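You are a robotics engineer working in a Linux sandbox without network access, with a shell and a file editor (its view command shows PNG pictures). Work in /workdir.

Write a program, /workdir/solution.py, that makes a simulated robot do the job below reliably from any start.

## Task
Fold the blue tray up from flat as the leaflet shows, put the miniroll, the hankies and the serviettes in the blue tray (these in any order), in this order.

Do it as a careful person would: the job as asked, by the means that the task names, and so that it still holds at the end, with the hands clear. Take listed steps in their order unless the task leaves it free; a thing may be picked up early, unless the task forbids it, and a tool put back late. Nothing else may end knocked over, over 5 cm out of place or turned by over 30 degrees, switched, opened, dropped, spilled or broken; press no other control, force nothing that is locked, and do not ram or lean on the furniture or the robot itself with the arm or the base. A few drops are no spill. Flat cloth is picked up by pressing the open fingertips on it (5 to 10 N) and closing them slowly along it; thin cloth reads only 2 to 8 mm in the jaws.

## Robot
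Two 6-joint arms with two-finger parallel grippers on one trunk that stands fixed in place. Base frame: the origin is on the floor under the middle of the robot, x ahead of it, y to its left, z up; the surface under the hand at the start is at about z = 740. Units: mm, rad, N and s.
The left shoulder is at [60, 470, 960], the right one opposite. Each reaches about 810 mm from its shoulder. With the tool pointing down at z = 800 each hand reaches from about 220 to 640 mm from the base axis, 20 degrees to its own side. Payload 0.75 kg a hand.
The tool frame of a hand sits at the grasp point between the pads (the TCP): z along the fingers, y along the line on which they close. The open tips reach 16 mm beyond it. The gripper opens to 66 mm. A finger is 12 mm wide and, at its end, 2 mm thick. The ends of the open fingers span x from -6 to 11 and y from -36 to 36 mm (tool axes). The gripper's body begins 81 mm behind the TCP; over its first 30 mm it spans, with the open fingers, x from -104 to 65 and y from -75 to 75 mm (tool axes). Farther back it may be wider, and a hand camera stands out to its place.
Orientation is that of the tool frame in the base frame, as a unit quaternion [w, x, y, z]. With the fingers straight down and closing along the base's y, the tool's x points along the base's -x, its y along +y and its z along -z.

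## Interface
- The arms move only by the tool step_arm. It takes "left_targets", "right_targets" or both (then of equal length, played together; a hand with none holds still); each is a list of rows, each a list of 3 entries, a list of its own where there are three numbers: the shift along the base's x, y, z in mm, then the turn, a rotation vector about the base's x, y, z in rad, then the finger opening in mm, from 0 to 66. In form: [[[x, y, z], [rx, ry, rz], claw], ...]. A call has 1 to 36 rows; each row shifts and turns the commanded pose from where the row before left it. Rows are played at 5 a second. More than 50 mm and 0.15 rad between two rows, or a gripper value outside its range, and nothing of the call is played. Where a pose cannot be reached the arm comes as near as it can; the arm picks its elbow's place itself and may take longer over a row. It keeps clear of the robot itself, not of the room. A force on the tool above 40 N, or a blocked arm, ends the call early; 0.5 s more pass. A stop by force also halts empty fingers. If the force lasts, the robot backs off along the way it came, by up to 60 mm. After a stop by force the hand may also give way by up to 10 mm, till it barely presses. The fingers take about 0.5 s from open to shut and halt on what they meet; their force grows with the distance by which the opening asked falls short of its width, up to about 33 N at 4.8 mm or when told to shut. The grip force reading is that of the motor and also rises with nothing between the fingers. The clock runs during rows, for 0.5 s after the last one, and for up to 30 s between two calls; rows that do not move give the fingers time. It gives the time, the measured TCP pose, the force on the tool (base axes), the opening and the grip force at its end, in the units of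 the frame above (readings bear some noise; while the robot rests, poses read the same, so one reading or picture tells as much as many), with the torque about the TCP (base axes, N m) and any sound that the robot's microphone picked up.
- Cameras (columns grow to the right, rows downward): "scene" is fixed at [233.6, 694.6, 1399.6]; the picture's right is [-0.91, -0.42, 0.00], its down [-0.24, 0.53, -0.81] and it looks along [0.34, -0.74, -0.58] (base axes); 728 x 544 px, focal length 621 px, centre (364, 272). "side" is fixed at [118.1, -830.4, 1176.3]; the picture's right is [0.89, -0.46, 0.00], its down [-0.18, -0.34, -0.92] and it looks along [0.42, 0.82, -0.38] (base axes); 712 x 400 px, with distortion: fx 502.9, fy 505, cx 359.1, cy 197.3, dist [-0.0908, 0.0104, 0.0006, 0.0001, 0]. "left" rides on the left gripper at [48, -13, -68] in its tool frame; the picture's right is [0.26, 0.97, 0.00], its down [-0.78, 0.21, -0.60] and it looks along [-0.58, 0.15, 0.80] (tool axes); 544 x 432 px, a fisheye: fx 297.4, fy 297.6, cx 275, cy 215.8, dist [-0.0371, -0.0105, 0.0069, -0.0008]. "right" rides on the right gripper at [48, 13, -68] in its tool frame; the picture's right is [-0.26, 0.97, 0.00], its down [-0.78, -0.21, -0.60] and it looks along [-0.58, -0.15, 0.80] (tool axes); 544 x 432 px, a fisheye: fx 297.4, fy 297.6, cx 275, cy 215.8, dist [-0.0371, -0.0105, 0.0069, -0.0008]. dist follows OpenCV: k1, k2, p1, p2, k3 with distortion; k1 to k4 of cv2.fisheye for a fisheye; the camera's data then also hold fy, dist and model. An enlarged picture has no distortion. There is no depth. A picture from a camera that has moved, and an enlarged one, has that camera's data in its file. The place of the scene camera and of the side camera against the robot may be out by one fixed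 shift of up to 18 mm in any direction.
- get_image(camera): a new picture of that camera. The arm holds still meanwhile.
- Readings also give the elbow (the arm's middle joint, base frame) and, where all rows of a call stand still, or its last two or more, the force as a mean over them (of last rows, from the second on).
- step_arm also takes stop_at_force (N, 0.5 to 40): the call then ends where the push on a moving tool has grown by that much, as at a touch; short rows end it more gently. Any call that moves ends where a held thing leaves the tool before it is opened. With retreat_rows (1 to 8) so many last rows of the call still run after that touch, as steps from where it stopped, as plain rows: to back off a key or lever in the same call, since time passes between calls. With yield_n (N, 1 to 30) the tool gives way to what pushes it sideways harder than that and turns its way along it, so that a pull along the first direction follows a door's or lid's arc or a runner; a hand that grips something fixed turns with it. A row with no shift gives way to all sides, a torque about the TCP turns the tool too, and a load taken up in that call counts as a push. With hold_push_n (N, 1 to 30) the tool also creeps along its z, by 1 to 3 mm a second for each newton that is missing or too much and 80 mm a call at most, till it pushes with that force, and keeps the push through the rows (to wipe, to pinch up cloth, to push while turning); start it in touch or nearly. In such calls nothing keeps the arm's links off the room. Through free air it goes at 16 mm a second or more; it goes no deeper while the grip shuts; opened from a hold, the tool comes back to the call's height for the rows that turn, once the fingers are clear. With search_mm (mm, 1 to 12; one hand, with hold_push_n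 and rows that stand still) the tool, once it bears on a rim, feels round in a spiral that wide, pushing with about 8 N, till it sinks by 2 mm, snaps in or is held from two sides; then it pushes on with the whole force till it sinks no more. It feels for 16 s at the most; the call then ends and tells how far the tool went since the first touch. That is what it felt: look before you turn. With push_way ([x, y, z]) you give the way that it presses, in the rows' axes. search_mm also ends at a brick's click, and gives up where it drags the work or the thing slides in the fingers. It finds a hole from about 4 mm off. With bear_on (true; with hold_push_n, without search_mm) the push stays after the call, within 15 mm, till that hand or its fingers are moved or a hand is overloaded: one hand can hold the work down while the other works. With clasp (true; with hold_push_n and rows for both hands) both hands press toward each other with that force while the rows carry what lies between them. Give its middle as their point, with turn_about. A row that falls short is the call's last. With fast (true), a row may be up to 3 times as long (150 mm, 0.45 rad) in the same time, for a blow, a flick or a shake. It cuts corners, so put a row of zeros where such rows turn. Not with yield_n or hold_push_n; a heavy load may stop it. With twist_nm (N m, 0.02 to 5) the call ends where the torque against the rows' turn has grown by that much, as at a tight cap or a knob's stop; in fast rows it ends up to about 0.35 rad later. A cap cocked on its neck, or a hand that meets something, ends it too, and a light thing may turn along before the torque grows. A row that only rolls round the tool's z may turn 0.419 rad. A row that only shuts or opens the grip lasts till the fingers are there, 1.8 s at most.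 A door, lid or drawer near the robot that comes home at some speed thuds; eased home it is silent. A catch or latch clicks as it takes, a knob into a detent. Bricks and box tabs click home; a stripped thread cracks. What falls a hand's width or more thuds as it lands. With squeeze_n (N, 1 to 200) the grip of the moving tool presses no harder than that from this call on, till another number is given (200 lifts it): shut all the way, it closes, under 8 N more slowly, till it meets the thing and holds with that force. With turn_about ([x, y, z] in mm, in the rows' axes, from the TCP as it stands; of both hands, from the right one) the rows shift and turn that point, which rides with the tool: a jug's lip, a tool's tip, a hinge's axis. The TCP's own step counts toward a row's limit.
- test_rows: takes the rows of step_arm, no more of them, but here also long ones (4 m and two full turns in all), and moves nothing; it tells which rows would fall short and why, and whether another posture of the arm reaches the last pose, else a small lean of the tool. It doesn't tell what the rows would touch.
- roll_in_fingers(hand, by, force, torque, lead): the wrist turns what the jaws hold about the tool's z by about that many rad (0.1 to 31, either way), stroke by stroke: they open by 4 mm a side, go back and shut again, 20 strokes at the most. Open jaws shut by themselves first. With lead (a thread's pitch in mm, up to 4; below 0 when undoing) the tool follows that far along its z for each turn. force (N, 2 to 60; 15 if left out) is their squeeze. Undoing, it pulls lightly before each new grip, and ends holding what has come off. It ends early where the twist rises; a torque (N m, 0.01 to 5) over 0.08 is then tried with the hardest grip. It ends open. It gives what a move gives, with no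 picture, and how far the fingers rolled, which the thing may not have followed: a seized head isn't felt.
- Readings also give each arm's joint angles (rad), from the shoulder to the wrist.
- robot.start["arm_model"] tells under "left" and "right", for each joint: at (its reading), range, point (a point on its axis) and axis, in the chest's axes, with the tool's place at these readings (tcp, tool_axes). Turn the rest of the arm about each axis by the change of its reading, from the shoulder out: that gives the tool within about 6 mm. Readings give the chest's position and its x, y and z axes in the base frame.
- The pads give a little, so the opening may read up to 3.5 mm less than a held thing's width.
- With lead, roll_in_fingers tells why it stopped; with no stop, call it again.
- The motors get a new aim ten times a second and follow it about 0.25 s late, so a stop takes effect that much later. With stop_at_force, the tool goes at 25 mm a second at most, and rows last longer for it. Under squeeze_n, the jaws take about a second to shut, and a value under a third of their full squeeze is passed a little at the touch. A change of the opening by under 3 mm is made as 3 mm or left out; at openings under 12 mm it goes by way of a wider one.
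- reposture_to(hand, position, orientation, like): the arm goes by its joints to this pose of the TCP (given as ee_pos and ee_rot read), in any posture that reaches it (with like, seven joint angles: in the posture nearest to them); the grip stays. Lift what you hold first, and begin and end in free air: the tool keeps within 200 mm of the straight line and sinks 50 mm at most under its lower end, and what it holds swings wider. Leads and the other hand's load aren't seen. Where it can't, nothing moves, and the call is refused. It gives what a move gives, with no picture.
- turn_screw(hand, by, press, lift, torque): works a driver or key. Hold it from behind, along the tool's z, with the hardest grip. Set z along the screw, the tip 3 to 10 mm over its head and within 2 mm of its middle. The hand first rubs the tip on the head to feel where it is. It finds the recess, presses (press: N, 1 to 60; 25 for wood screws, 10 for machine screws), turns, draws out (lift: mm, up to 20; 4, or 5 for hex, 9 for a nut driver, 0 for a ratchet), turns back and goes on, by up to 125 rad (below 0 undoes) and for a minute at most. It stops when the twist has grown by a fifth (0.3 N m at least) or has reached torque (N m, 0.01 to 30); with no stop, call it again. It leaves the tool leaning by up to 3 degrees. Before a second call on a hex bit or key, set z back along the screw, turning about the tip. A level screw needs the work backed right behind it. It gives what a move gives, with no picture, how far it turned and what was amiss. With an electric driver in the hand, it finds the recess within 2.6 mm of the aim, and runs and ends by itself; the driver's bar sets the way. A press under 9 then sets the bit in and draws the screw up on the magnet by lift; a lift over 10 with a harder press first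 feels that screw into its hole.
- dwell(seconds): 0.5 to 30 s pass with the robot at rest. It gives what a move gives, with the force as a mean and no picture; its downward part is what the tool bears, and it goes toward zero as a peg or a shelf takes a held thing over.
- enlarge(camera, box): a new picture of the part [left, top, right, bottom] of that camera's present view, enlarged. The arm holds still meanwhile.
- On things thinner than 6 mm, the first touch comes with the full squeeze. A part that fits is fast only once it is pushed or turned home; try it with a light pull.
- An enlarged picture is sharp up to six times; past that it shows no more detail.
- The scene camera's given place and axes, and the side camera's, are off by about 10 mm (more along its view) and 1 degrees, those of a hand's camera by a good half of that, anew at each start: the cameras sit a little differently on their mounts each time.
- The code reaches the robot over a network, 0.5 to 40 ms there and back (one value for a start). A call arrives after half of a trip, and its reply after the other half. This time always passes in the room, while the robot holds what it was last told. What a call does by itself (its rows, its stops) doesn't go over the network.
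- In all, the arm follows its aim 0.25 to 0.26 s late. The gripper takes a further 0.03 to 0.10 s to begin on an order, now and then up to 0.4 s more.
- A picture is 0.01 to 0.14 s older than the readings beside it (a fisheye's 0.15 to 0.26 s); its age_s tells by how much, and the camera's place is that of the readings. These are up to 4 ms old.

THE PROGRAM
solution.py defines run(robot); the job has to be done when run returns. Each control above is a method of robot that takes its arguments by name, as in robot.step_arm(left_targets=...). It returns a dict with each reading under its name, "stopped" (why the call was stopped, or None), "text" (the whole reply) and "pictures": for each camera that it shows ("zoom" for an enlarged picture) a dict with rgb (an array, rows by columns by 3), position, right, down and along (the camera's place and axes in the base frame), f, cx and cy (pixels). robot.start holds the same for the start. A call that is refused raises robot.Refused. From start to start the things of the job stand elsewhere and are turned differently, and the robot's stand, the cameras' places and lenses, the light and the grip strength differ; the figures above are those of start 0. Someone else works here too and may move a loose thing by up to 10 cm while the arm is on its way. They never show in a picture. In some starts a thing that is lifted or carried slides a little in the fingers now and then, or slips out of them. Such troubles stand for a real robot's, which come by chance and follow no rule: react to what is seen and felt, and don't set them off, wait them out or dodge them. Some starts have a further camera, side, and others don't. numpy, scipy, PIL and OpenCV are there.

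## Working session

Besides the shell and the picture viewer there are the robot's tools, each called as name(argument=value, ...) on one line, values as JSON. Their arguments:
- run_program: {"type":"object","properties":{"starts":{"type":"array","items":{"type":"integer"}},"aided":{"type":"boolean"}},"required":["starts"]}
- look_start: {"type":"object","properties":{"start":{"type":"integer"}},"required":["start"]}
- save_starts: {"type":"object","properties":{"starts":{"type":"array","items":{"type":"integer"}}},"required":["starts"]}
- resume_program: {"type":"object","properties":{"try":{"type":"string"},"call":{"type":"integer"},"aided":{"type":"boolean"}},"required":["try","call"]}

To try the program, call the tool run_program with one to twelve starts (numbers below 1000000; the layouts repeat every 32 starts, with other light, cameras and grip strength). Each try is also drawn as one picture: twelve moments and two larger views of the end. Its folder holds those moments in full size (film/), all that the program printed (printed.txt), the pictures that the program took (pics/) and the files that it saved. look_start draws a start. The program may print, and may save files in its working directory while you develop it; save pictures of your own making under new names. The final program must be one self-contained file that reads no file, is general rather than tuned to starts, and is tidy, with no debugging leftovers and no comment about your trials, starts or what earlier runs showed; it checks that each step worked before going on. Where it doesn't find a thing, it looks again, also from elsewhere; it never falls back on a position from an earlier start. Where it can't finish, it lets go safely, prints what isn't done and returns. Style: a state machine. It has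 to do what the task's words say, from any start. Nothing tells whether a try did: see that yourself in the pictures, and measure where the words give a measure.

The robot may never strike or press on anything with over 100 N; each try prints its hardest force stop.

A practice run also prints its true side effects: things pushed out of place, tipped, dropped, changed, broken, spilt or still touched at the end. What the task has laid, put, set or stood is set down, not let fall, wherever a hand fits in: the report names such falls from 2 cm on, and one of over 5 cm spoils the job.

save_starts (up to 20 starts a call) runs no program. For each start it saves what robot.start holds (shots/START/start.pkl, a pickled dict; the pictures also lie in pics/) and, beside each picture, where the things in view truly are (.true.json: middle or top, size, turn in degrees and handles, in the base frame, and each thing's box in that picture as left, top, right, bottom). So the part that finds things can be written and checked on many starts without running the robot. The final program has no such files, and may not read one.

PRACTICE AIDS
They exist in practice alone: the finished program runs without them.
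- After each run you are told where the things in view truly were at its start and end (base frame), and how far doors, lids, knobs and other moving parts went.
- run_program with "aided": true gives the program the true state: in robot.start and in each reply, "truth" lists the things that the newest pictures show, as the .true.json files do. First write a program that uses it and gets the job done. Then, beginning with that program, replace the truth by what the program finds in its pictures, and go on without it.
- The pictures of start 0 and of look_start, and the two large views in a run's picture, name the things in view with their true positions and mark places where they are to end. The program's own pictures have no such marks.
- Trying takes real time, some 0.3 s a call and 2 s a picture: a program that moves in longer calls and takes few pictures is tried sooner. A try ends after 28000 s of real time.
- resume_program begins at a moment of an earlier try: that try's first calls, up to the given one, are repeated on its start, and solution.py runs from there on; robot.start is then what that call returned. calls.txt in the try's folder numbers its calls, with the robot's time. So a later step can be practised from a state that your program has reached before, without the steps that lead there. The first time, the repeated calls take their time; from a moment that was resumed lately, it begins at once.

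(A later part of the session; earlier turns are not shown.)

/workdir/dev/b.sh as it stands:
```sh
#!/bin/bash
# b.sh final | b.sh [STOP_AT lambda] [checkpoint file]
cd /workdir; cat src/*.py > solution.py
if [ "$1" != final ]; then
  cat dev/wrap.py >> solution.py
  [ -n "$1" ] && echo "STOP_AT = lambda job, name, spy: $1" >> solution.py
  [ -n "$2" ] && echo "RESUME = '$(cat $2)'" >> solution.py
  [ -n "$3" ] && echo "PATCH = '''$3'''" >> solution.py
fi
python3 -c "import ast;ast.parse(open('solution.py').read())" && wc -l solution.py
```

run_program(starts=[395,306,369], aided=true)

```text
start 395: the program ran to its end; ended at 554 s after 383 calls; force stops 1, the hardest at 40 N; side effects: none; picture: runs/083_start395/film.png
truly, at the start (base frame, mm): blue tray middle [371.0, -129.0, 741.0], turned -83.0 degrees; miniroll middle [421.0, 300.0, 789.0], turned 67.0 degrees; blue tray inside top [375.0, -129.0, 743.0], turned -83.0 degrees; hankies middle [535.0, -400.0, 753.0], turned 97.0 degrees; serviettes middle [400.0, -471.0, 758.0], turned 129.0 degrees; blue tray left wall top middle [350.0, 44.0, 741.0], turned to 0.0 degrees (shut 90.0, open 0.0); blue tray left outer wall middle [354.0, 10.0, 741.0], turned to 0.0 degrees (shut 90.0, open 0.0); blue tray left inner wall middle [346.0, 78.0, 741.0], turned to 0.0 degrees (shut 90.0, open 0.0); blue tray left front ear middle [259.0, -7.0, 741.0], turned to 0.0 degrees (shut 90.0, open 0.0); blue tray left back ear middle [451.0, 16.0, 741.0], turned to 0.0 degrees (shut 90.0, open 0.0); blue tray right inner wall middle [395.0, -337.0, 741.0], turned to 0.0 degrees (shut 90.0, open 0.0); blue tray right wall top middle [391.0, -303.0, 741.0], turned to 0.0 degrees (shut 90.0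, open 0.0); blue tray right outer wall middle [387.0, -268.0, 741.0], turned to 0.0 degrees (shut 90.0, open 0.0); blue tray right front ear middle [290.0, -275.0, 741.0], turned to 0.0 degrees (shut 90.0, open 0.0); blue tray right back ear middle [483.0, -252.0, 741.0], turned to 0.0 degrees (shut 90.0, open 0.0); blue tray front wall middle [273.0, -141.0, 741.0], turned to 0.0 degrees (shut 90.0, open 0.0)
truly, at the end (base frame, mm): blue tray middle [362.0, -62.0, 741.0], turned -93.0 degrees; miniroll middle [363.0, 2.0, 792.0], turned 37.0 degrees; blue tray inside top [366.0, -62.0, 743.0], turned -93.0 degrees; hankies middle [362.0, -58.0, 756.0], turned -2.0 degrees; serviettes middle [360.0, -130.0, 761.0], turned -177.0 degrees; blue tray right wall top middle [357.0, -167.0, 805.0], turned to 83.1 degrees (shut 90.0, open 0.0); blue tray left wall top middle [367.0, 43.0, 805.0], turned to 82.2 degrees (shut 90.0, open 0.0); blue tray right front ear middle [320.0, -165.0, 772.0], turned to 89.6 degrees (shut 90.0, open 0.0); blue tray left front ear middle [330.0, 45.0, 772.0], turned to 89.6 degrees (shut 90.0, open 0.0); blue tray right outer wall middle [357.0, -170.0, 773.0], turned to 89.6 degrees (shut 90.0, open 0.0); blue tray left outer wall middle [367.0, 46.0, 773.0], turned to 89.6 degrees (shut 90.0, open 0.0); blue tray right inner wall middle [357.0, -163.0, 774.0], turned to 96.2 degrees (shut 90.0, open 0.0); blue tray left inner wall middle [367.0, 39.0, 774.0], turned to 97.1 degrees (shut 90.0, open 0.0); blue tray right back ear middle [394.0, -169.0, 772.0], turned to 89.6 degrees (shut 90.0, open 0.0); blue tray left back ear middle [404.0, 41.0, 772.0], turned to 89.6 degrees (shut 90.0, open 0.0); blue tray front wall middle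 [295.0, -59.0, 773.0], turned to 89.3 degrees (shut 90.0, open 0.0)
truly, parts that move: blue tray left wall top turns from 90 (shut) to 0 (open) degrees: 0 at the start, -0.6 to 98.2 on the way, 82.2 at the end; blue tray left outer wall turns from 90 (shut) to 0 (open) degrees: 0 at the start, -0.1 to 90.6 on the way, 89.6 at the end; blue tray left inner wall turns from 90 (shut) to 0 (open) degrees: 0 at the start, 0 to 109.9 on the way, 97.1 at the end; blue tray left front ear turns from 90 (shut) to 0 (open) degrees: 0 at the start, -47.2 to 155.6 on the way, 89.6 at the end; blue tray left back ear turns from 90 (shut) to 0 (open) degrees: 0 at the start, -22.1 to 158.7 on the way, 89.6 at the end; blue tray right inner wall turns from 90 (shut) to 0 (open) degrees: 0 at the start, -0.1 to 108.3 on the way, 96.2 at the end; blue tray right wall top turns from 90 (shut) to 0 (open) degrees: 0 at the start, -0.9 to 99.5 on the way, 83.1 at the end; blue tray right outer wall turns from 90 (shut) to 0 (open) degrees: 0 at the start, -0.1 to 90.5 on the way, 89.6 at the end
The tray is folded; the miniroll, the hankies and the serviettes are in it.
t 553.9 calls 383 pics 122 {'sliding the tray': 2}

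start 306: the program ran to its end; ended at 554 s after 379 calls; force stops 0; side effects: none; picture: runs/083_start306/film.png
truly, at the start (base frame, mm): blue tray middle [476.0, -103.0, 741.0], turned -105.0 degrees; miniroll middle [526.0, 265.0, 789.0], turned 27.0 degrees; blue tray inside top [480.0, -104.0, 743.0], turned -105.0 degrees; hankies middle [649.0, -297.0, 753.0], turned -138.0 degrees; serviettes middle [478.0, -436.0, 758.0], turned -2.0 degrees; blue tray right front ear middle [347.0, -208.0, 741.0], turned to 0.0 degrees (shut 90.0, open 0.0); blue tray right outer wall middle [440.0, -238.0, 741.0], turned to 0.0 degrees (shut 90.0, open 0.0); blue tray right wall top middle [430.0, -272.0, 741.0], turned to 0.0 degrees (shut 90.0, open 0.0); blue tray right inner wall middle [422.0, -305.0, 741.0], turned to 0.0 degrees (shut 90.0, open 0.0); blue tray front wall middle [381.0, -78.0, 741.0], turned to 0.0 degrees (shut 90.0, open 0.0); blue tray right back ear middle [534.0, -258.0, 741.0], turned to 0.0 degrees (shut 90.0, open 0.0); blue tray left front ear middle [418.0, 52.0, 741.0], turned to 0.0 degrees (shut 90.0, open 0.0); blue tray back wall middle [571.0, -129.0, 741.0], turned to 0.0 degrees (shut 90.0, open 0.0); blue tray left outer wall middle [512.0, 32.0, 741.0], turned to 0.0 degrees (shut 90.0, open 0.0); blue tray left wall top middle [521.0, 66.0, 741.0], turned to 0.0 degrees (shut 90.0, open 0.0); blue tray left inner wall middle [530.0, 99.0, 741.0], turned to 0.0 degrees (shut 90.0, open 0.0)
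truly, at the end (base frame, mm): blue tray middle [398.0, -35.0, 741.0], turned -89.0 degrees; miniroll middle [396.0, 27.0, 792.0], turned 0.0 degrees; blue tray inside top [402.0, -35.0, 743.0], turned -89.0 degrees; hankies middle [396.0, -31.0, 756.0], turned -180.0 degrees; serviettes middle [397.0, -101.0, 761.0], turned 6.0 degrees; blue tray left wall top middle [397.0, 70.0, 805.0], turned to 84.8 degrees (shut 90.0, open 0.0); blue tray right wall top middle [399.0, -140.0, 805.0], turned to 84.1 degrees (shut 90.0, open 0.0); blue tray left front ear middle [360.0, 70.0, 772.0], turned to 89.6 degrees (shut 90.0, open 0.0); blue tray right front ear middle [362.0, -140.0, 772.0], turned to 89.6 degrees (shut 90.0, open 0.0); blue tray left outer wall middle [397.0, 74.0, 773.0], turned to 89.6 degrees (shut 90.0, open 0.0); blue tray right outer wall middle [399.0, -144.0, 773.0], turned to 89.6 degrees (shut 90.0, open 0.0); blue tray left inner wall middle [397.0, 66.0, 774.0], turned to 94.5 degrees (shut 90.0, open 0.0); blue tray right inner wall middle [399.0, -136.0, 774.0], turned to 95.2 degrees (shut 90.0, open 0.0); blue tray left back ear middle [434.0, 70.0, 772.0], turned to 89.6 degrees (shut 90.0, open 0.0); blue tray right back ear middle [436.0, -140.0, 772.0], turned to 89.6 degrees (shut 90.0, open 0.0); blue tray front wall middle [331.0, -36.0, 773.0], turned to 89.4 degrees (shut 90.0, open 0.0)
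truly, parts that move: blue tray right front ear turns from 90 (shut) to 0 (open) degrees: 0 at the start, -41 to 159.3 on the way, 89.6 at the end; blue tray right outer wall turns from 90 (shut) to 0 (open) degrees: 0 at the start, -0.1 to 90.5 on the way, 89.6 at the end; blue tray right wall top turns from 90 (shut) to 0 (open) degrees: 0 at the start, -0.8 to 98.7 on the way, 84.1 at the end; blue tray right inner wall turns from 90 (shut) to 0 (open) degrees: 0 at the start, 0 to 105.3 on the way, 95.2 at the end; blue tray front wall turns from 90 (shut) to 0 (open) degrees: 0 at the start, 0 to 150.1 on the way, 89.4 at the end; blue tray right back ear turns from 90 (shut) to 0 (open) degrees: 0 at the start, -63.3 to 161.4 on the way, 89.6 at the end; blue tray left front ear turns from 90 (shut) to 0 (open) degrees: 0 at the start, -41 to 153.2 on the way, 89.6 at the end; blue tray back wall turns from 90 (shut) to 0 (open) degrees: 0 at the start, 0 to 156.5 on the way, 89.4 at the end
The tray is folded; the miniroll, the hankies and the serviettes are in it.
t 553.5 calls 379 pics 122 {'sliding the tray': 2}

start 369: the program ran to its end; ended at 539 s after 361 calls; force stops 0; side effects: none; picture: runs/083_start369/film.png
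truly, at the start (base frame, mm): blue tray middle [427.0, -16.0, 741.0], turned -104.0 degrees; miniroll middle [496.0, 332.0, 789.0], turned -109.0 degrees; blue tray inside top [430.0, -17.0, 743.0], turned -104.0 degrees; hankies middle [578.0, -409.0, 753.0], turned -67.0 degrees; serviettes middle [298.0, -332.0, 758.0], turned -175.0 degrees; blue tray left front ear middle [365.0, 138.0, 741.0], turned to 0.0 degrees (shut 90.0, open 0.0); blue tray front wall middle [331.0, 7.0, 741.0], turned to 0.0 degrees (shut 90.0, open 0.0); blue tray right inner wall middle [376.0, -219.0, 741.0], turned to 0.0 degrees (shut 90.0, open 0.0); blue tray right back ear middle [488.0, -171.0, 741.0], turned to 0.0 degrees (shut 90.0, open 0.0); blue tray right wall top middle [384.0, -186.0, 741.0], turned to 0.0 degrees (shut 90.0, open 0.0); blue tray left outer wall middle [460.0, 119.0, 741.0], turned to 0.0 degrees (shut 90.0, open 0.0); blue tray left wall top middle [469.0, 153.0, 741.0], turned to 0.0 degrees (shut 90.0, open 0.0); blue tray right outer wall middle [393.0, -152.0, 741.0], turned to 0.0 degrees (shut 90.0, open 0.0); blue tray left inner wall middle [477.0, 186.0, 741.0], turned to 0.0 degrees (shut 90.0, open 0.0); blue tray left back ear middle [553.0, 91.0, 741.0], turned to 0.0 degrees (shut 90.0, open 0.0); blue tray right front ear middle [300.0, -124.0, 741.0], turned to 0.0 degrees (shut 90.0, open 0.0)
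truly, at the end (base frame, mm): blue tray middle [410.0, -4.0, 741.0], turned -80.0 degrees; miniroll middle [401.0, 58.0, 792.0], turned -142.0 degrees; blue tray inside top [414.0, -3.0, 743.0], turned -80.0 degrees; hankies middle [411.0, 1.0, 756.0], turned 10.0 degrees; serviettes middle [426.0, -71.0, 761.0], turned -165.0 degrees; blue tray left wall top middle [392.0, 100.0, 805.0], turned to 84.2 degrees (shut 90.0, open 0.0); blue tray right wall top middle [427.0, -108.0, 805.0], turned to 84.4 degrees (shut 90.0, open 0.0); blue tray right front ear middle [391.0, -114.0, 772.0], turned to 89.6 degrees (shut 90.0, open 0.0); blue tray left front ear middle [356.0, 93.0, 772.0], turned to 89.6 degrees (shut 90.0, open 0.0); blue tray left outer wall middle [391.0, 103.0, 773.0], turned to 89.6 degrees (shut 90.0, open 0.0); blue tray right outer wall middle [428.0, -111.0, 773.0], turned to 89.6 degrees (shut 90.0, open 0.0); blue tray left inner wall middle [393.0, 96.0, 774.0], turned to 95.2 degrees (shut 90.0, open 0.0); blue tray right inner wall middle [427.0, -104.0, 774.0], turned to 94.9 degrees (shut 90.0, open 0.0); blue tray left back ear middle [428.0, 106.0, 772.0], turned to 89.6 degrees (shut 90.0, open 0.0); blue tray right back ear middle [464.0, -102.0, 772.0], turned to 89.6 degrees (shut 90.0, open 0.0); blue tray front wall middle [344.0, -15.0, 773.0], turned to 89.3 degrees (shut 90.0, open 0.0)
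truly, parts that move: blue tray left front ear turns from 90 (shut) to 0 (open) degrees: 0 at the start, -35.1 to 156 on the way, 89.6 at the end; blue tray front wall turns from 90 (shut) to 0 (open) degrees: 0 at the start, 0 to 148.7 on the way, 89.3 at the end; blue tray right inner wall turns from 90 (shut) to 0 (open) degrees: 0 at the start, 0 to 109.4 on the way, 94.9 at the end; blue tray right back ear turns from 90 (shut) to 0 (open) degrees: 0 at the start, -14.6 to 158.1 on the way, 89.6 at the end; blue tray right wall top turns from 90 (shut) to 0 (open) degrees: 0 at the start, -0.6 to 99.1 on the way, 84.4 at the end; blue tray left outer wall turns from 90 (shut) to 0 (open) degrees: 0 at the start, -0.1 to 90.5 on the way, 89.6 at the end; blue tray left wall top turns from 90 (shut) to 0 (open) degrees: 0 at the start, -0.7 to 99.9 on the way, 84.2 at the end; blue tray right outer wall turns from 90 (shut) to 0 (open) degrees: 0 at the start, -0.1 to 90.8 on the way, 89.6 at the end
The tray is folded; the miniroll, the hankies and the serviettes are in it.
t 538.5 calls 361 pics 113 {}
```

```bash
cd /workdir && dev/b.sh final && cp solution.py my/final_v2.py && diff my/final_v1.py my/final_v2.py; grep -c "truth\|pickle\|open(" solution.py
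```

```text
1898 solution.py
276a277
> WORKPLACE = MAP[20:70, 20:150]
298c299
<     """A camera and how far it truly sits from its given place (shift, turn)."""
---
>     """A camera, how far it truly sits from its given place (shift, turn), and its white balance."""
303a305,310
>         self.gains = np.ones(3, np.float32)
> 
>     def balanced(self, rgb):
>         """A picture without the colour cast; what is burnt out stays white."""
>         burnt = (rgb > 248).sum(-1, keepdims=True) > 1
>         return np.minimum(rgb * np.where(burnt, np.maximum(self.gains, 1), self.gains), 255)
314c321
<         rgb = cv2.GaussianBlur(data["rgb"].astype(np.float32), (0, 0), 0.7)
---
>         rgb = cv2.GaussianBlur(camera.balanced(data["rgb"]), (0, 0), 0.7)
339a347,353
>     def table_colour(self):
>         """Mean log of red, green and blue of the table, the warmest of the large areas in view."""
>         pixels = self.project(WORKPLACE)
>         u, v = np.rint(pixels[self.at(self.clear & (self.bright > 60), pixels, False)]).astype(int).T
>         warmest = np.argsort(self.cool[v, u])[len(u) // 20:len(u) // 3]
>         return np.log(self.data["rgb"][v, u][warmest] + 1.0).mean(0)
> 
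342c356
<         pixels = self.project(MAP[20:70, 20:150])
---
>         pixels = self.project(WORKPLACE)
412a427,435
> def balance_colours(pictures):
>     """Sets the gains of a camera that shows the table in another colour than the others do."""
>     colours = np.array([picture.table_colour() for picture in pictures])
>     colours -= colours.mean(1, keepdims=True)
>     for picture, cast in zip(pictures, colours - np.median(colours, 0)):
>         if norm(cast) > 0.2:
>             picture.camera.gains[:] = np.exp(-cast)
> 
> 
1355c1378,1380
<         self.pictures = [Picture(robot.start["pictures"][name], camera) for name, camera in self.cameras.items()]
---
>         at_start = lambda: [Picture(robot.start["pictures"][name], camera) for name, camera in self.cameras.items()]
>         balance_colours(at_start())
>         self.pictures = at_start()
0
```

run_program(starts=[1022,1023,1024,1025,1026,1027,1028,1029,1030,1031])

```text
start 1022: the program ran to its end; ended at 568 s after 380 calls; force stops 0; side effects: none; picture: runs/084_start1022/film.png
truly, at the start (base frame, mm): blue tray middle [347.0, -133.0, 741.0], turned -67.0 degrees; miniroll middle [619.0, 254.0, 789.0], turned 101.0 degrees; blue tray inside top [351.0, -132.0, 743.0], turned -67.0 degrees; hankies middle [735.0, -386.0, 753.0], turned 58.0 degrees; serviettes middle [306.0, -446.0, 758.0], turned 168.0 degrees; blue tray right inner wall middle [428.0, -326.0, 741.0], turned to 0.0 degrees (shut 90.0, open 0.0); blue tray right wall top middle [415.0, -295.0, 741.0], turned to 0.0 degrees (shut 90.0, open 0.0); blue tray right outer wall middle [401.0, -262.0, 741.0], turned to 0.0 degrees (shut 90.0, open 0.0); blue tray right front ear middle [310.0,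 -295.0, 741.0], turned to 0.0 degrees (shut 90.0, open 0.0); blue tray left outer wall middle [293.0, -4.0, 741.0], turned to 0.0 degrees (shut 90.0, open 0.0); blue tray left wall top middle [279.0, 28.0, 741.0], turned to 0.0 degrees (shut 90.0, open 0.0); blue tray left inner wall middle [266.0, 60.0, 741.0], turned to 0.0 degrees (shut 90.0, open 0.0); blue tray left front ear middle [206.0, -46.0, 741.0], turned to 0.0 degrees (shut 90.0, open 0.0); blue tray left back ear middle [384.0, 28.0, 741.0], turned to 0.0 degrees (shut 90.0, open 0.0); blue tray right back ear middle [489.0, -220.0, 741.0], turned to 0.0 degrees (shut 90.0, open 0.0); blue tray front wall middle [257.0, -171.0, 741.0], turned to 0.0 degrees (shut 90.0, open 0.0)
truly, at the end (base frame, mm): blue tray middle [409.0, -34.0, 741.0], turned -92.0 degrees; miniroll middle [411.0, 27.0, 792.0], turned 71.0 degrees; blue tray inside top [413.0, -34.0, 743.0], turned -92.0 degrees; hankies middle [410.0, -31.0, 756.0], turned -1.0 degrees; serviettes middle [408.0, -102.0, 761.0], turned -176.0 degrees; blue tray right wall top middle [406.0, -139.0, 805.0], turned to 85.5 degrees (shut 90.0, open 0.0); blue tray left wall top middle [412.0, 71.0, 805.0], turned to 82.4 degrees (shut 90.0, open 0.0); blue tray right front ear middle [369.0, -138.0, 772.0], turned to 89.6 degrees (shut 90.0, open 0.0); blue tray left front ear middle [376.0, 72.0, 772.0], turned to 89.6 degrees (shut 90.0, open 0.0); blue tray right outer wall middle [406.0, -142.0, 773.0], turned to 89.6 degrees (shut 90.0, open 0.0); blue tray left outer wall middle [413.0, 75.0, 773.0], turned to 89.6 degrees (shut 90.0, open 0.0); blue tray right inner wall middle [406.0, -135.0, 774.0], turned to 93.8 degrees (shut 90.0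, open 0.0); blue tray left inner wall middle [412.0, 68.0, 774.0], turned to 96.9 degrees (shut 90.0, open 0.0); blue tray right back ear middle [443.0, -140.0, 772.0], turned to 89.6 degrees (shut 90.0, open 0.0); blue tray left back ear middle [449.0, 70.0, 772.0], turned to 89.6 degrees (shut 90.0, open 0.0); blue tray front wall middle [342.0, -32.0, 773.0], turned to 89.4 degrees (shut 90.0, open 0.0)
truly, parts that move: blue tray right inner wall turns from 90 (shut) to 0 (open) degrees: 0 at the start, 0 to 107.2 on the way, 93.8 at the end; blue tray right wall top turns from 90 (shut) to 0 (open) degrees: 0 at the start, -0.7 to 99.4 on the way, 85.5 at the end; blue tray right outer wall turns from 90 (shut) to 0 (open) degrees: 0 at the start, -0.1 to 90.5 on the way, 89.6 at the end; blue tray right front ear turns from 90 (shut) to 0 (open) degrees: 0 at the start, -37.1 to 157.9 on the way, 89.6 at the end; blue tray left outer wall turns from 90 (shut) to 0 (open) degrees: 0 at the start, -0.1 to 90.5 on the way, 89.6 at the end; blue tray left wall top turns from 90 (shut) to 0 (open) degrees: 0 at the start, -0.6 to 99.4 on the way, 82.4 at the end; blue tray left inner wall turns from 90 (shut) to 0 (open) degrees: 0 at the start, 0 to 110.7 on the way, 96.9 at the end; blue tray left front ear turns from 90 (shut) to 0 (open) degrees: 0 at the start, -37.1 to 156.3 on the way, 89.6 at the end
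The tray is folded; the miniroll, the hankies and the serviettes are in it.

start 1023: the program ran to its end; ended at 583 s after 401 calls; force stops 0; side effects: none; picture: runs/084_start1023/film.png
truly, at the start (base frame, mm): blue tray middle [490.0, 21.0, 741.0], turned -78.0 degrees; miniroll middle [719.0, 302.0, 789.0], turned 105.0 degrees; blue tray inside top [493.0, 22.0, 743.0], turned -78.0 degrees; hankies middle [673.0, -419.0, 753.0], turned 170.0 degrees; serviettes middle [474.0, -327.0, 758.0], turned -146.0 degrees; blue tray left front ear middle [366.0, 132.0, 741.0], turned to 0.0 degrees (shut 90.0, open 0.0); blue tray left outer wall middle [459.0, 158.0, 741.0], turned to 0.0 degrees (shut 90.0, open 0.0); blue tray left wall top middle [452.0, 192.0, 741.0], turned to 0.0 degrees (shut 90.0, open 0.0); blue tray left inner wall middle [445.0, 225.0, 741.0], turned to 0.0 degrees (shut 90.0, open 0.0); blue tray front wall middle [394.0, 0.0, 741.0], turned to 0.0 degrees (shut 90.0, open 0.0); blue tray left back ear middle [555.0, 174.0, 741.0], turned to 0.0 degrees (shut 90.0, open 0.0); blue tray right front ear middle [424.0, -131.0, 741.0], turned to 0.0 degrees (shut 90.0, open 0.0); blue tray back wall middle [585.0, 42.0, 741.0], turned to 0.0 degrees (shut 90.0, open 0.0); blue tray right inner wall middle [535.0, -183.0, 741.0], turned to 0.0 degrees (shut 90.0, open 0.0); blue tray right wall top middle [527.0, -150.0, 741.0], turned to 0.0 degrees (shut 90.0, open 0.0); blue tray right outer wall middle [520.0, -116.0, 741.0], turned to 0.0 degrees (shut 90.0, open 0.0)
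truly, at the end (base frame, mm): blue tray middle [410.0, -32.0, 741.0], turned -91.0 degrees; miniroll middle [413.0, 27.0, 792.0], turned 68.0 degrees; blue tray inside top [414.0, -32.0, 743.0], turned -91.0 degrees; hankies middle [411.0, -31.0, 756.0], turned 179.0 degrees; serviettes middle [412.0, -105.0, 761.0], turned 180.0 degrees; blue tray right wall top middle [409.0, -138.0, 805.0], turned to 83.9 degrees (shut 90.0, open 0.0); blue tray left wall top middle [411.0, 73.0, 805.0], turned to 85.1 degrees (shut 90.0, open 0.0); blue tray right front ear middle [372.0, -137.0, 772.0], turned to 89.6 degrees (shut 90.0, open 0.0); blue tray left front ear middle [374.0, 73.0, 772.0], turned to 89.6 degrees (shut 90.0, open 0.0); blue tray right outer wall middle [409.0, -141.0, 773.0], turned to 89.6 degrees (shut 90.0, open 0.0); blue tray left outer wall middle [411.0, 76.0, 773.0], turned to 89.6 degrees (shut 90.0, open 0.0); blue tray right inner wall middle [409.0, -134.0, 774.0], turned to 95.4 degrees (shut 90.0, open 0.0); blue tray left inner wall middle [411.0, 69.0, 774.0], turned to 94.2 degrees (shut 90.0, open 0.0); blue tray right back ear middle [446.0, -138.0, 772.0], turned to 89.6 degrees (shut 90.0, open 0.0); blue tray left back ear middle [448.0, 72.0, 772.0], turned to 89.6 degrees (shut 90.0, open 0.0); blue tray front wall middle [343.0, -32.0, 773.0], turned to 89.4 degrees (shut 90.0, open 0.0)
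truly, parts that move: blue tray left front ear turns from 90 (shut) to 0 (open) degrees: 0 at the start, -34.2 to 154.6 on the way, 89.6 at the end; blue tray left outer wall turns from 90 (shut) to 0 (open) degrees: 0 at the start, -0.1 to 90.6 on the way, 89.6 at the end; blue tray left wall top turns from 90 (shut) to 0 (open) degrees: 0 at the start, -0.5 to 97.8 on the way, 85.1 at the end; blue tray left inner wall turns from 90 (shut) to 0 (open) degrees: 0 at the start, 0 to 102.9 on the way, 94.2 at the end; blue tray front wall turns from 90 (shut) to 0 (open) degrees: 0 at the start, 0 to 148.5 on the way, 89.4 at the end; blue tray left back ear turns from 90 (shut) to 0 (open) degrees: 0 at the start, -13.3 to 160.3 on the way, 89.6 at the end; blue tray right front ear turns from 90 (shut) to 0 (open) degrees: 0 at the start, -34.2 to 154.7 on the way, 89.6 at the end; blue tray back wall turns from 90 (shut) to 0 (open) degrees: 0 at the start, 0 to 141.3 on the way, 89.4 at the end
The tray is folded; the miniroll, the hankies and the serviettes are in it.

start 1024: the program ran to its end; ended at 588 s after 411 calls; force stops 0; side effects: none; picture: runs/084_start1024/film.png
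truly, at the start (base frame, mm): blue tray middle [428.0, -38.0, 741.0], turned -93.0 degrees; miniroll middle [532.0, 359.0, 789.0], turned -37.0 degrees; blue tray inside top [432.0, -38.0, 743.0], turned -93.0 degrees; hankies middle [681.0, -272.0, 753.0], turned 89.0 degrees; serviettes middle [589.0, -413.0, 758.0], turned 93.0 degrees; blue tray left front ear middle [338.0, 101.0, 741.0], turned to 0.0 degrees (shut 90.0, open 0.0); blue tray left outer wall middle [434.0, 102.0, 741.0], turned to 0.0 degrees (shut 90.0, open 0.0); blue tray left wall top middle [436.0, 137.0, 741.0], turned to 0.0 degrees (shut 90.0, open 0.0); blue tray left inner wall middle [438.0, 171.0, 741.0], turned to 0.0 degrees (shut 90.0, open 0.0); blue tray front wall middle [330.0, -33.0, 741.0], turned to 0.0 degrees (shut 90.0, open 0.0); blue tray right inner wall middle [419.0, -247.0, 741.0], turned to 0.0 degrees (shut 90.0, open 0.0); blue tray right wall top middle [421.0, -212.0, 741.0], turned to 0.0 degrees (shut 90.0, open 0.0); blue tray left back ear middle [531.0, 93.0, 741.0], turned to 0.0 degrees (shut 90.0, open 0.0); blue tray right outer wall middle [422.0, -178.0, 741.0], turned to 0.0 degrees (shut 90.0, open 0.0); blue tray right back ear middle [519.0, -177.0, 741.0], turned to 0.0 degrees (shut 90.0, open 0.0); blue tray right front ear middle [326.0, -168.0, 741.0], turned to 0.0 degrees (shut 90.0, open 0.0)
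truly, at the end (base frame, mm): blue tray middle [408.0, -23.0, 741.0], turned -94.0 degrees; miniroll middle [410.0, 43.0, 792.0], turned -79.0 degrees; blue tray inside top [412.0, -23.0, 743.0], turned -94.0 degrees; hankies middle [407.0, -18.0, 756.0], turned -4.0 degrees; serviettes middle [405.0, -89.0, 761.0], turned 4.0 degrees; blue tray left wall top middle [415.0, 82.0, 805.0], turned to 82.8 degrees (shut 90.0, open 0.0); blue tray right wall top middle [401.0, -128.0, 805.0], turned to 84.1 degrees (shut 90.0, open 0.0); blue tray left front ear middle [378.0, 85.0, 772.0], turned to 89.6 degrees (shut 90.0, open 0.0); blue tray right front ear middle [364.0, -125.0, 772.0], turned to 89.6 degrees (shut 90.0, open 0.0); blue tray left outer wall middle [415.0, 86.0, 773.0], turned to 89.6 degrees (shut 90.0, open 0.0); blue tray right outer wall middle [401.0, -131.0, 773.0], turned to 89.6 degrees (shut 90.0, open 0.0); blue tray left inner wall middle [415.0, 78.0, 774.0], turned to 96.5 degrees (shut 90.0, open 0.0); blue tray right inner wall middle [401.0, -124.0, 774.0], turned to 95.2 degrees (shut 90.0, open 0.0); blue tray left back ear middle [452.0, 80.0, 772.0], turned to 89.6 degrees (shut 90.0, open 0.0); blue tray right back ear middle [438.0, -130.0, 772.0], turned to 89.6 degrees (shut 90.0, open 0.0); blue tray front wall middle [341.0, -18.0, 773.0], turned to 89.3 degrees (shut 90.0, open 0.0)
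truly, parts that move: blue tray left front ear turns from 90 (shut) to 0 (open) degrees: 0 at the start, -49.4 to 156.7 on the way, 89.6 at the end; blue tray left outer wall turns from 90 (shut) to 0 (open) degrees: 0 at the start, -0.2 to 90.7 on the way, 89.6 at the end; blue tray left wall top turns from 90 (shut) to 0 (open) degrees: 0 at the start, -0.4 to 99.1 on the way, 82.8 at the end; blue tray left inner wall turns from 90 (shut) to 0 (open) degrees: 0 at the start, 0 to 110 on the way, 96.5 at the end; blue tray front wall turns from 90 (shut) to 0 (open) degrees: 0 at the start, 0 to 152.3 on the way, 89.3 at the end; blue tray right inner wall turns from 90 (shut) to 0 (open) degrees: 0 at the start, 0 to 108.1 on the way, 95.2 at the end; blue tray right wall top turns from 90 (shut) to 0 (open) degrees: 0 at the start, -0.6 to 99.4 on the way, 84.1 at the end; blue tray left back ear turns from 90 (shut) to 0 (open) degrees: 0 at the start, -16.6 to 157.1 on the way, 89.6 at the end
The tray is folded; the miniroll, the hankies and the serviettes are in it.

start 1025: the program ran to its end; ended at 561 s after 383 calls; force stops 0; side effects: none; picture: runs/084_start1025/film.png
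truly, at the start (base frame, mm): blue tray middle [444.0, 24.0, 741.0], turned -86.0 degrees; miniroll middle [469.0, 327.0, 789.0], turned -112.0 degrees; blue tray inside top [448.0, 24.0, 743.0], turned -86.0 degrees; hankies middle [399.0, -349.0, 753.0], turned 52.0 degrees; serviettes middle [631.0, -295.0, 758.0], turned -101.0 degrees; blue tray left outer wall middle [434.0, 164.0, 741.0], turned to 0.0 degrees (shut 90.0, open 0.0); blue tray left front ear middle [338.0, 151.0, 741.0], turned to 0.0 degrees (shut 90.0, open 0.0); blue tray left wall top middle [431.0, 199.0, 741.0], turned to 0.0 degrees (shut 90.0, open 0.0); blue tray left inner wall middle [429.0, 233.0, 741.0], turned to 0.0 degrees (shut 90.0, open 0.0); blue tray front wall middle [346.0, 17.0, 741.0], turned to 0.0 degrees (shut 90.0, open 0.0); blue tray left back ear middle [531.0, 166.0, 741.0], turned to 0.0 degrees (shut 90.0, open 0.0); blue tray right front ear middle [358.0, -117.0, 741.0], turned to 0.0 degrees (shut 90.0, open 0.0); blue tray back wall middle [542.0, 31.0, 741.0], turned to 0.0 degrees (shut 90.0, open 0.0); blue tray right wall top middle [457.0, -150.0, 741.0], turned to 0.0 degrees (shut 90.0, open 0.0); blue tray right outer wall middle [454.0, -116.0, 741.0], turned to 0.0 degrees (shut 90.0, open 0.0); blue tray right inner wall middle [460.0, -185.0, 741.0], turned to 0.0 degrees (shut 90.0, open 0.0)
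truly, at the end (base frame, mm): blue tray middle [380.0, -9.0, 741.0], turned -87.0 degrees; miniroll middle [380.0, 56.0, 792.0], turned -145.0 degrees; blue tray inside top [384.0, -8.0, 743.0], turned -87.0 degrees; hankies middle [381.0, -60.0, 756.0], turned 4.0 degrees; serviettes middle [377.0, 0.0, 761.0], turned -178.0 degrees; blue tray right wall top middle [385.0, -114.0, 805.0], turned to 83.1 degrees (shut 90.0, open 0.0); blue tray left wall top middle [375.0, 97.0, 805.0], turned to 83.2 degrees (shut 90.0, open 0.0); blue tray right front ear middle [348.0, -115.0, 772.0], turned to 89.6 degrees (shut 90.0, open 0.0); blue tray left front ear middle [338.0, 95.0, 772.0], turned to 89.6 degrees (shut 90.0, open 0.0); blue tray right outer wall middle [385.0, -117.0, 773.0], turned to 89.6 degrees (shut 90.0, open 0.0); blue tray left outer wall middle [375.0, 100.0, 773.0], turned to 89.6 degrees (shut 90.0, open 0.0); blue tray right inner wall middle [385.0, -110.0, 774.0], turned to 96.2 degrees (shut 90.0, open 0.0); blue tray left inner wall middle [375.0, 93.0, 774.0], turned to 96.1 degrees (shut 90.0, open 0.0); blue tray right back ear middle [422.0, -112.0, 772.0], turned to 89.6 degrees (shut 90.0, open 0.0); blue tray left back ear middle [412.0, 98.0, 772.0], turned to 89.6 degrees (shut 90.0, open 0.0); blue tray front wall middle [313.0, -12.0, 773.0], turned to 89.3 degrees (shut 90.0, open 0.0)
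truly, parts that move: blue tray left outer wall turns from 90 (shut) to 0 (open) degrees: 0 at the start, -0.1 to 90.5 on the way, 89.6 at the end; blue tray left front ear turns from 90 (shut) to 0 (open) degrees: 0 at the start, -31 to 157 on the way, 89.6 at the end; blue tray left wall top turns from 90 (shut) to 0 (open) degrees: 0 at the start, -0.6 to 98.2 on the way, 83.2 at the end; blue tray left inner wall turns from 90 (shut) to 0 (open) degrees: 0 at the start, 0 to 110.2 on the way, 96.1 at the end; blue tray front wall turns from 90 (shut) to 0 (open) degrees: 0 at the start, 0 to 147.8 on the way, 89.3 at the end; blue tray left back ear turns from 90 (shut) to 0 (open) degrees: 0 at the start, -26.3 to 158.1 on the way, 89.6 at the end; blue tray right front ear turns from 90 (shut) to 0 (open) degrees: 0 at the start, -31 to 155.7 on the way, 89.6 at the end; blue tray back wall turns from 90 (shut) to 0 (open) degrees: 0 at the start, 0 to 145.9 on the way, 89.3 at the end
The tray is folded; the miniroll, the hankies and the serviettes are in it.

start 1026: the program ran to its end; ended at 559 s after 390 calls; force stops 2, the hardest at 46 N; side effects: none; picture: runs/084_start1026/film.png
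truly, at the start (base frame, mm): blue tray middle [342.0, -108.0, 741.0], turned 66.0 degrees; miniroll middle [553.0, 250.0, 789.0], turned 90.0 degrees; blue tray inside top [338.0, -106.0, 743.0], turned 66.0 degrees; hankies middle [501.0, -447.0, 753.0], turned -148.0 degrees; serviettes middle [542.0, -313.0, 758.0], turned -8.0 degrees; blue tray right back ear middle [309.0, 55.0, 741.0], turned to 0.0 degrees (shut 90.0, open 0.0); blue tray back wall middle [252.0, -68.0, 741.0], turned to 0.0 degrees (shut 90.0, open 0.0); blue tray right outer wall middle [400.0, 20.0, 741.0], turned to 0.0 degrees (shut 90.0, open 0.0); blue tray right wall top middle [414.0, 51.0, 741.0], turned to 0.0 degrees (shut 90.0, open 0.0); blue tray right inner wall middle [428.0, 83.0, 741.0], turned to 0.0 degrees (shut 90.0, open 0.0); blue tray left front ear middle [375.0, -271.0, 741.0], turned to 0.0 degrees (shut 90.0, open 0.0); blue tray right front ear middle [486.0, -25.0, 741.0], turned to 0.0 degrees (shut 90.0, open 0.0); blue tray front wall middle [431.0, -148.0, 741.0], turned to 0.0 degrees (shut 90.0, open 0.0); blue tray left outer wall middle [284.0, -236.0, 741.0], turned to 0.0 degrees (shut 90.0, open 0.0); blue tray left back ear middle [198.0, -191.0, 741.0], turned to 0.0 degrees (shut 90.0, open 0.0); blue tray left wall top middle [270.0, -267.0, 741.0], turned to 0.0 degrees (shut 90.0, open 0.0)
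truly, at the end (base frame, mm): blue tray middle [400.0, -37.0, 741.0], turned 87.0 degrees; miniroll middle [403.0, 30.0, 792.0], turned 63.0 degrees; blue tray inside top [396.0, -37.0, 743.0], turned 87.0 degrees; hankies middle [395.0, -95.0, 756.0], turned 179.0 degrees; serviettes middle [398.0, -28.0, 761.0], turned -3.0 degrees; blue tray right wall top middle [405.0, 68.0, 805.0], turned to 82.7 degrees (shut 90.0, open 0.0); blue tray left wall top middle [394.0, -142.0, 805.0], turned to 84.6 degrees (shut 90.0, open 0.0); blue tray right back ear middle [369.0, 70.0, 772.0], turned to 89.6 degrees (shut 90.0, open 0.0); blue tray left back ear middle [357.0, -140.0, 772.0], turned to 89.6 degrees (shut 90.0, open 0.0); blue tray right outer wall middle [406.0, 71.0, 773.0], turned to 89.6 degrees (shut 90.0, open 0.0); blue tray left outer wall middle [394.0, -145.0, 773.0], turned to 89.6 degrees (shut 90.0, open 0.0); blue tray right inner wall middle [405.0, 64.0, 774.0], turned to 96.6 degrees (shut 90.0, open 0.0); blue tray left inner wall middle [394.0, -138.0, 774.0], turned to 94.7 degrees (shut 90.0, open 0.0); blue tray right front ear middle [442.0, 66.0, 772.0], turned to 89.6 degrees (shut 90.0, open 0.0); blue tray left front ear middle [431.0, -144.0, 772.0], turned to 89.6 degrees (shut 90.0, open 0.0); blue tray back wall middle [333.0, -33.0, 773.0], turned to 89.3 degrees (shut 90.0, open 0.0)
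truly, parts that move: blue tray right back ear turns from 90 (shut) to 0 (open) degrees: 0 at the start, -43.5 to 157.2 on the way, 89.6 at the end; blue tray back wall turns from 90 (shut) to 0 (open) degrees: 0 at the start, 0 to 150.8 on the way, 89.3 at the end; blue tray right outer wall turns from 90 (shut) to 0 (open) degrees: 0 at the start, -0.1 to 90.5 on the way, 89.6 at the end; blue tray right wall top turns from 90 (shut) to 0 (open) degrees: 0 at the start, -0.7 to 97.9 on the way, 82.7 at the end; blue tray right inner wall turns from 90 (shut) to 0 (open) degrees: 0 at the start, 0 to 108.1 on the way, 96.6 at the end; blue tray left front ear turns from 90 (shut) to 0 (open) degrees: 0 at the start, -15.6 to 159.8 on the way, 89.6 at the end; blue tray right front ear turns from 90 (shut) to 0 (open) degrees: 0 at the start, -15.6 to 157.2 on the way, 89.6 at the end; blue tray front wall turns from 90 (shut) to 0 (open) degrees: 0 at the start, 0 to 142.2 on the way, 89.3 at the end
The tray is folded; the miniroll, the hankies and the serviettes are in it.

start 1027: the program ran to its end; ended at 548 s after 373 calls; force stops 0; side effects: none; picture: runs/084_start1027/film.png
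truly, at the start (base frame, mm): blue tray middle [434.0, -99.0, 741.0], turned -66.0 degrees; miniroll middle [480.0, 353.0, 789.0], turned -98.0 degrees; blue tray inside top [437.0, -97.0, 743.0], turned -66.0 degrees; hankies middle [690.0, -422.0, 753.0], turned -12.0 degrees; serviettes middle [432.0, -400.0, 758.0], turned 129.0 degrees; blue tray left inner wall middle [348.0, 92.0, 741.0], turned to 0.0 degrees (shut 90.0, open 0.0); blue tray left wall top middle [362.0, 61.0, 741.0], turned to 0.0 degrees (shut 90.0, open 0.0); blue tray left outer wall middle [376.0, 29.0, 741.0], turned to 0.0 degrees (shut 90.0, open 0.0); blue tray left front ear middle [290.0, -15.0, 741.0], turned to 0.0 degrees (shut 90.0, open 0.0); blue tray left back ear middle [467.0, 64.0, 741.0], turned to 0.0 degrees (shut 90.0, open 0.0); blue tray right front ear middle [400.0, -261.0, 741.0], turned to 0.0 degrees (shut 90.0, open 0.0); blue tray front wall middle [344.0, -139.0, 741.0], turned to 0.0 degrees (shut 90.0, open 0.0); blue tray back wall middle [523.0, -58.0, 741.0], turned to 0.0 degrees (shut 90.0, open 0.0); blue tray right outer wall middle [491.0, -226.0, 741.0], turned to 0.0 degrees (shut 90.0, open 0.0); blue tray right wall top middle [505.0, -258.0, 741.0], turned to 0.0 degrees (shut 90.0, open 0.0); blue tray right inner wall middle [519.0, -289.0, 741.0], turned to 0.0 degrees (shut 90.0, open 0.0)
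truly, at the end (base frame, mm): blue tray middle [402.0, -28.0, 741.0], turned -92.0 degrees; miniroll middle [404.0, 35.0, 792.0], turned -134.0 degrees; blue tray inside top [406.0, -28.0, 743.0], turned -92.0 degrees; hankies middle [402.0, -22.0, 756.0], turned -2.0 degrees; serviettes middle [399.0, -93.0, 761.0], turned -172.0 degrees; blue tray left wall top middle [406.0, 77.0, 805.0], turned to 84.8 degrees (shut 90.0, open 0.0); blue tray right wall top middle [398.0, -133.0, 805.0], turned to 81.9 degrees (shut 90.0, open 0.0); blue tray left front ear middle [369.0, 78.0, 772.0], turned to 89.6 degrees (shut 90.0, open 0.0); blue tray right front ear middle [362.0, -132.0, 772.0], turned to 89.6 degrees (shut 90.0, open 0.0); blue tray left outer wall middle [406.0, 81.0, 773.0], turned to 89.6 degrees (shut 90.0, open 0.0); blue tray right outer wall middle [398.0, -136.0, 773.0], turned to 89.6 degrees (shut 90.0, open 0.0); blue tray left inner wall middle [406.0, 73.0, 774.0], turned to 94.5 degrees (shut 90.0, open 0.0); blue tray right inner wall middle [399.0, -129.0, 774.0], turned to 97.4 degrees (shut 90.0, open 0.0); blue tray right back ear middle [435.0, -134.0, 772.0], turned to 89.6 degrees (shut 90.0, open 0.0); blue tray left back ear middle [443.0, 76.0, 772.0], turned to 89.6 degrees (shut 90.0, open 0.0); blue tray front wall middle [335.0, -26.0, 773.0], turned to 89.4 degrees (shut 90.0, open 0.0)
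truly, parts that move: blue tray left inner wall turns from 90 (shut) to 0 (open) degrees: 0 at the start, -0.1 to 111.6 on the way, 94.5 at the end; blue tray left wall top turns from 90 (shut) to 0 (open) degrees: 0 at the start, -0.5 to 98.7 on the way, 84.8 at the end; blue tray left outer wall turns from 90 (shut) to 0 (open) degrees: 0 at the start, -0.1 to 90.5 on the way, 89.6 at the end; blue tray left front ear turns from 90 (shut) to 0 (open) degrees: 0 at the start, -54.7 to 154.3 on the way, 89.6 at the end; blue tray left back ear turns from 90 (shut) to 0 (open) degrees: 0 at the start, -34.3 to 157.3 on the way, 89.6 at the end; blue tray right front ear turns from 90 (shut) to 0 (open) degrees: 0 at the start, -54.7 to 156.3 on the way, 89.6 at the end; blue tray front wall turns from 90 (shut) to 0 (open) degrees: 0 at the start, 0 to 153.9 on the way, 89.4 at the end; blue tray back wall turns from 90 (shut) to 0 (open) degrees: 0 at the start, 0 to 148.6 on the way, 89.4 at the end
The tray is folded; the miniroll, the hankies and the serviettes are in it.

start 1028: the program ran to its end; ended at 574 s after 387 calls; force stops 0; side effects: none; picture: runs/084_start1028/film.png
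truly, at the start (base frame, mm): blue tray middle [441.0, -84.0, 741.0], turned -84.0 degrees; miniroll middle [625.0, 272.0, 789.0], turned 110.0 degrees; blue tray inside top [445.0, -84.0, 743.0], turned -84.0 degrees; hankies middle [693.0, -340.0, 753.0], turned -87.0 degrees; serviettes middle [445.0, -483.0, 758.0], turned 95.0 degrees; blue tray right inner wall middle [464.0, -292.0, 741.0], turned to 0.0 degrees (shut 90.0, open 0.0); blue tray left front ear middle [330.0, 39.0, 741.0], turned to 0.0 degrees (shut 90.0, open 0.0); blue tray right wall top middle [461.0, -258.0, 741.0], turned to 0.0 degrees (shut 90.0, open 0.0); blue tray right outer wall middle [457.0, -223.0, 741.0], turned to 0.0 degrees (shut 90.0, open 0.0); blue tray left outer wall middle [426.0, 55.0, 741.0], turned to 0.0 degrees (shut 90.0, open 0.0); blue tray left wall top middle [422.0, 90.0, 741.0], turned to 0.0 degrees (shut 90.0, open 0.0); blue tray right front ear middle [360.0, -229.0, 741.0], turned to 0.0 degrees (shut 90.0, open 0.0); blue tray front wall middle [344.0, -95.0, 741.0], turned to 0.0 degrees (shut 90.0, open 0.0); blue tray left inner wall middle [418.0, 124.0, 741.0], turned to 0.0 degrees (shut 90.0, open 0.0); blue tray right back ear middle [552.0, -207.0, 741.0], turned to 0.0 degrees (shut 90.0, open 0.0); blue tray left back ear middle [523.0, 61.0, 741.0], turned to 0.0 degrees (shut 90.0, open 0.0)
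truly, at the end (base frame, mm): blue tray middle [408.0, -28.0, 741.0], turned -93.0 degrees; miniroll middle [414.0, 37.0, 792.0], turned 73.0 degrees; blue tray inside top [412.0, -28.0, 743.0], turned -93.0 degrees; hankies middle [410.0, -23.0, 756.0], turned 177.0 degrees; serviettes middle [406.0, -91.0, 761.0], turned -178.0 degrees; blue tray left wall top middle [413.0, 77.0, 805.0], turned to 81.1 degrees (shut 90.0, open 0.0); blue tray right wall top middle [402.0, -133.0, 805.0], turned to 82.9 degrees (shut 90.0, open 0.0); blue tray left front ear middle [376.0, 79.0, 772.0], turned to 89.6 degrees (shut 90.0, open 0.0); blue tray right front ear middle [366.0, -131.0, 772.0], turned to 89.6 degrees (shut 90.0, open 0.0); blue tray left outer wall middle [413.0, 81.0, 773.0], turned to 89.6 degrees (shut 90.0, open 0.0); blue tray right outer wall middle [402.0, -136.0, 773.0], turned to 89.6 degrees (shut 90.0, open 0.0); blue tray left inner wall middle [413.0, 74.0, 775.0], turned to 98.2 degrees (shut 90.0, open 0.0); blue tray right inner wall middle [403.0, -129.0, 774.0], turned to 96.4 degrees (shut 90.0, open 0.0); blue tray left back ear middle [450.0, 76.0, 772.0], turned to 89.6 degrees (shut 90.0, open 0.0); blue tray right back ear middle [439.0, -134.0, 772.0], turned to 89.6 degrees (shut 90.0, open 0.0); blue tray front wall middle [341.0, -24.0, 773.0], turned to 89.4 degrees (shut 90.0, open 0.0)
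truly, parts that move: blue tray right inner wall turns from 90 (shut) to 0 (open) degrees: 0 at the start, 0 to 109.4 on the way, 96.4 at the end; blue tray left front ear turns from 90 (shut) to 0 (open) degrees: 0 at the start, -31 to 158 on the way, 89.6 at the end; blue tray right wall top turns from 90 (shut) to 0 (open) degrees: 0 at the start, -0.7 to 98.5 on the way, 82.9 at the end; blue tray right outer wall turns from 90 (shut) to 0 (open) degrees: 0 at the start, -0.1 to 90.5 on the way, 89.6 at the end; blue tray left outer wall turns from 90 (shut) to 0 (open) degrees: 0 at the start, -0.1 to 90.5 on the way, 89.6 at the end; blue tray left wall top turns from 90 (shut) to 0 (open) degrees: 0 at the start, -0.6 to 96.5 on the way, 81.1 at the end; blue tray right front ear turns from 90 (shut) to 0 (open) degrees: 0 at the start, -31 to 154.4 on the way, 89.6 at the end; blue tray front wall turns from 90 (shut) to 0 (open) degrees: 0 at the start, 0 to 147.8 on the way, 89.4 at the end
The tray is folded; the miniroll, the hankies and the serviettes are in it.

start 1029: the program ran to its end; ended at 628 s after 424 calls; force stops 1, the hardest at 40 N; side effects: none; picture: runs/084_start1029/film.png
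truly, at the start (base frame, mm): blue tray middle [429.0, 61.0, 741.0], turned 88.0 degrees; miniroll middle [423.0, 406.0, 789.0], turned -146.0 degrees; blue tray inside top [425.0, 61.0, 743.0], turned 88.0 degrees; hankies middle [635.0, -319.0, 753.0], turned 123.0 degrees; serviettes middle [466.0, -354.0, 758.0], turned -93.0 degrees; blue tray left back ear middle [327.0, -70.0, 741.0], turned to 0.0 degrees (shut 90.0, open 0.0); blue tray left wall top middle [422.0, -114.0, 741.0], turned to 0.0 degrees (shut 90.0, open 0.0); blue tray left inner wall middle [420.0, -148.0, 741.0], turned to 0.0 degrees (shut 90.0, open 0.0); blue tray left outer wall middle [423.0, -79.0, 741.0], turned to 0.0 degrees (shut 90.0, open 0.0); blue tray back wall middle [330.0, 65.0, 741.0], turned to 0.0 degrees (shut 90.0, open 0.0); blue tray right back ear middle [337.0, 199.0, 741.0], turned to 0.0 degrees (shut 90.0, open 0.0); blue tray right outer wall middle [434.0, 201.0, 741.0], turned to 0.0 degrees (shut 90.0, open 0.0); blue tray right wall top middle [435.0, 235.0, 741.0], turned to 0.0 degrees (shut 90.0, open 0.0); blue tray left front ear middle [520.0, -78.0, 741.0], turned to 0.0 degrees (shut 90.0, open 0.0); blue tray right inner wall middle [437.0, 270.0, 741.0], turned to 0.0 degrees (shut 90.0, open 0.0); blue tray front wall middle [527.0, 57.0, 741.0], turned to 0.0 degrees (shut 90.0, open 0.0)
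truly, at the end (base frame, mm): blue tray middle [399.0, -21.0, 741.0], turned 85.0 degrees; miniroll middle [405.0, 43.0, 792.0], turned 172.0 degrees; blue tray inside top [395.0, -21.0, 743.0], turned 85.0 degrees; hankies middle [400.0, -17.0, 756.0], turned 175.0 degrees; serviettes middle [393.0, -89.0, 761.0], turned -179.0 degrees; blue tray left wall top middle [390.0, -126.0, 805.0], turned to 82.7 degrees (shut 90.0, open 0.0); blue tray right wall top middle [407.0, 84.0, 805.0], turned to 84.1 degrees (shut 90.0, open 0.0); blue tray left back ear middle [353.0, -123.0, 772.0], turned to 89.6 degrees (shut 90.0, open 0.0); blue tray right back ear middle [371.0, 86.0, 772.0], turned to 89.6 degrees (shut 90.0, open 0.0); blue tray left outer wall middle [390.0, -129.0, 773.0], turned to 89.6 degrees (shut 90.0, open 0.0); blue tray right outer wall middle [408.0, 87.0, 773.0], turned to 89.6 degrees (shut 90.0, open 0.0); blue tray left inner wall middle [391.0, -122.0, 774.0], turned to 96.6 degrees (shut 90.0, open 0.0); blue tray right inner wall middle [407.0, 80.0, 774.0], turned to 95.3 degrees (shut 90.0, open 0.0); blue tray left front ear middle [427.0, -129.0, 772.0], turned to 89.6 degrees (shut 90.0, open 0.0); blue tray right front ear middle [444.0, 80.0, 772.0], turned to 89.6 degrees (shut 90.0, open 0.0); blue tray back wall middle [332.0, -16.0, 773.0], turned to 89.3 degrees (shut 90.0, open 0.0)
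truly, parts that move: blue tray left back ear turns from 90 (shut) to 0 (open) degrees: 0 at the start, -47.6 to 154.5 on the way, 89.6 at the end; blue tray left wall top turns from 90 (shut) to 0 (open) degrees: 0 at the start, -0.8 to 100 on the way, 82.7 at the end; blue tray left inner wall turns from 90 (shut) to 0 (open) degrees: 0 at the start, 0 to 110.9 on the way, 96.6 at the end; blue tray left outer wall turns from 90 (shut) to 0 (open) degrees: 0 at the start, -0.1 to 90.4 on the way, 89.6 at the end; blue tray back wall turns from 90 (shut) to 0 (open) degrees: 0 at the start, 0 to 151.8 on the way, 89.3 at the end; blue tray right back ear turns from 90 (shut) to 0 (open) degrees: 0 at the start, -47.6 to 156.6 on the way, 89.6 at the end; blue tray right outer wall turns from 90 (shut) to 0 (open) degrees: 0 at the start, -0.1 to 90.5 on the way, 89.6 at the end; blue tray right wall top turns from 90 (shut) to 0 (open) degrees: 0 at the start, -0.6 to 98.1 on the way, 84.1 at the end
The tray is folded; the miniroll, the hankies and the serviettes are in it.

start 1030: the program ran to its end; ended at 663 s after 467 calls; force stops 1, the hardest at 41 N; side effects: none; picture: runs/084_start1030/film.png
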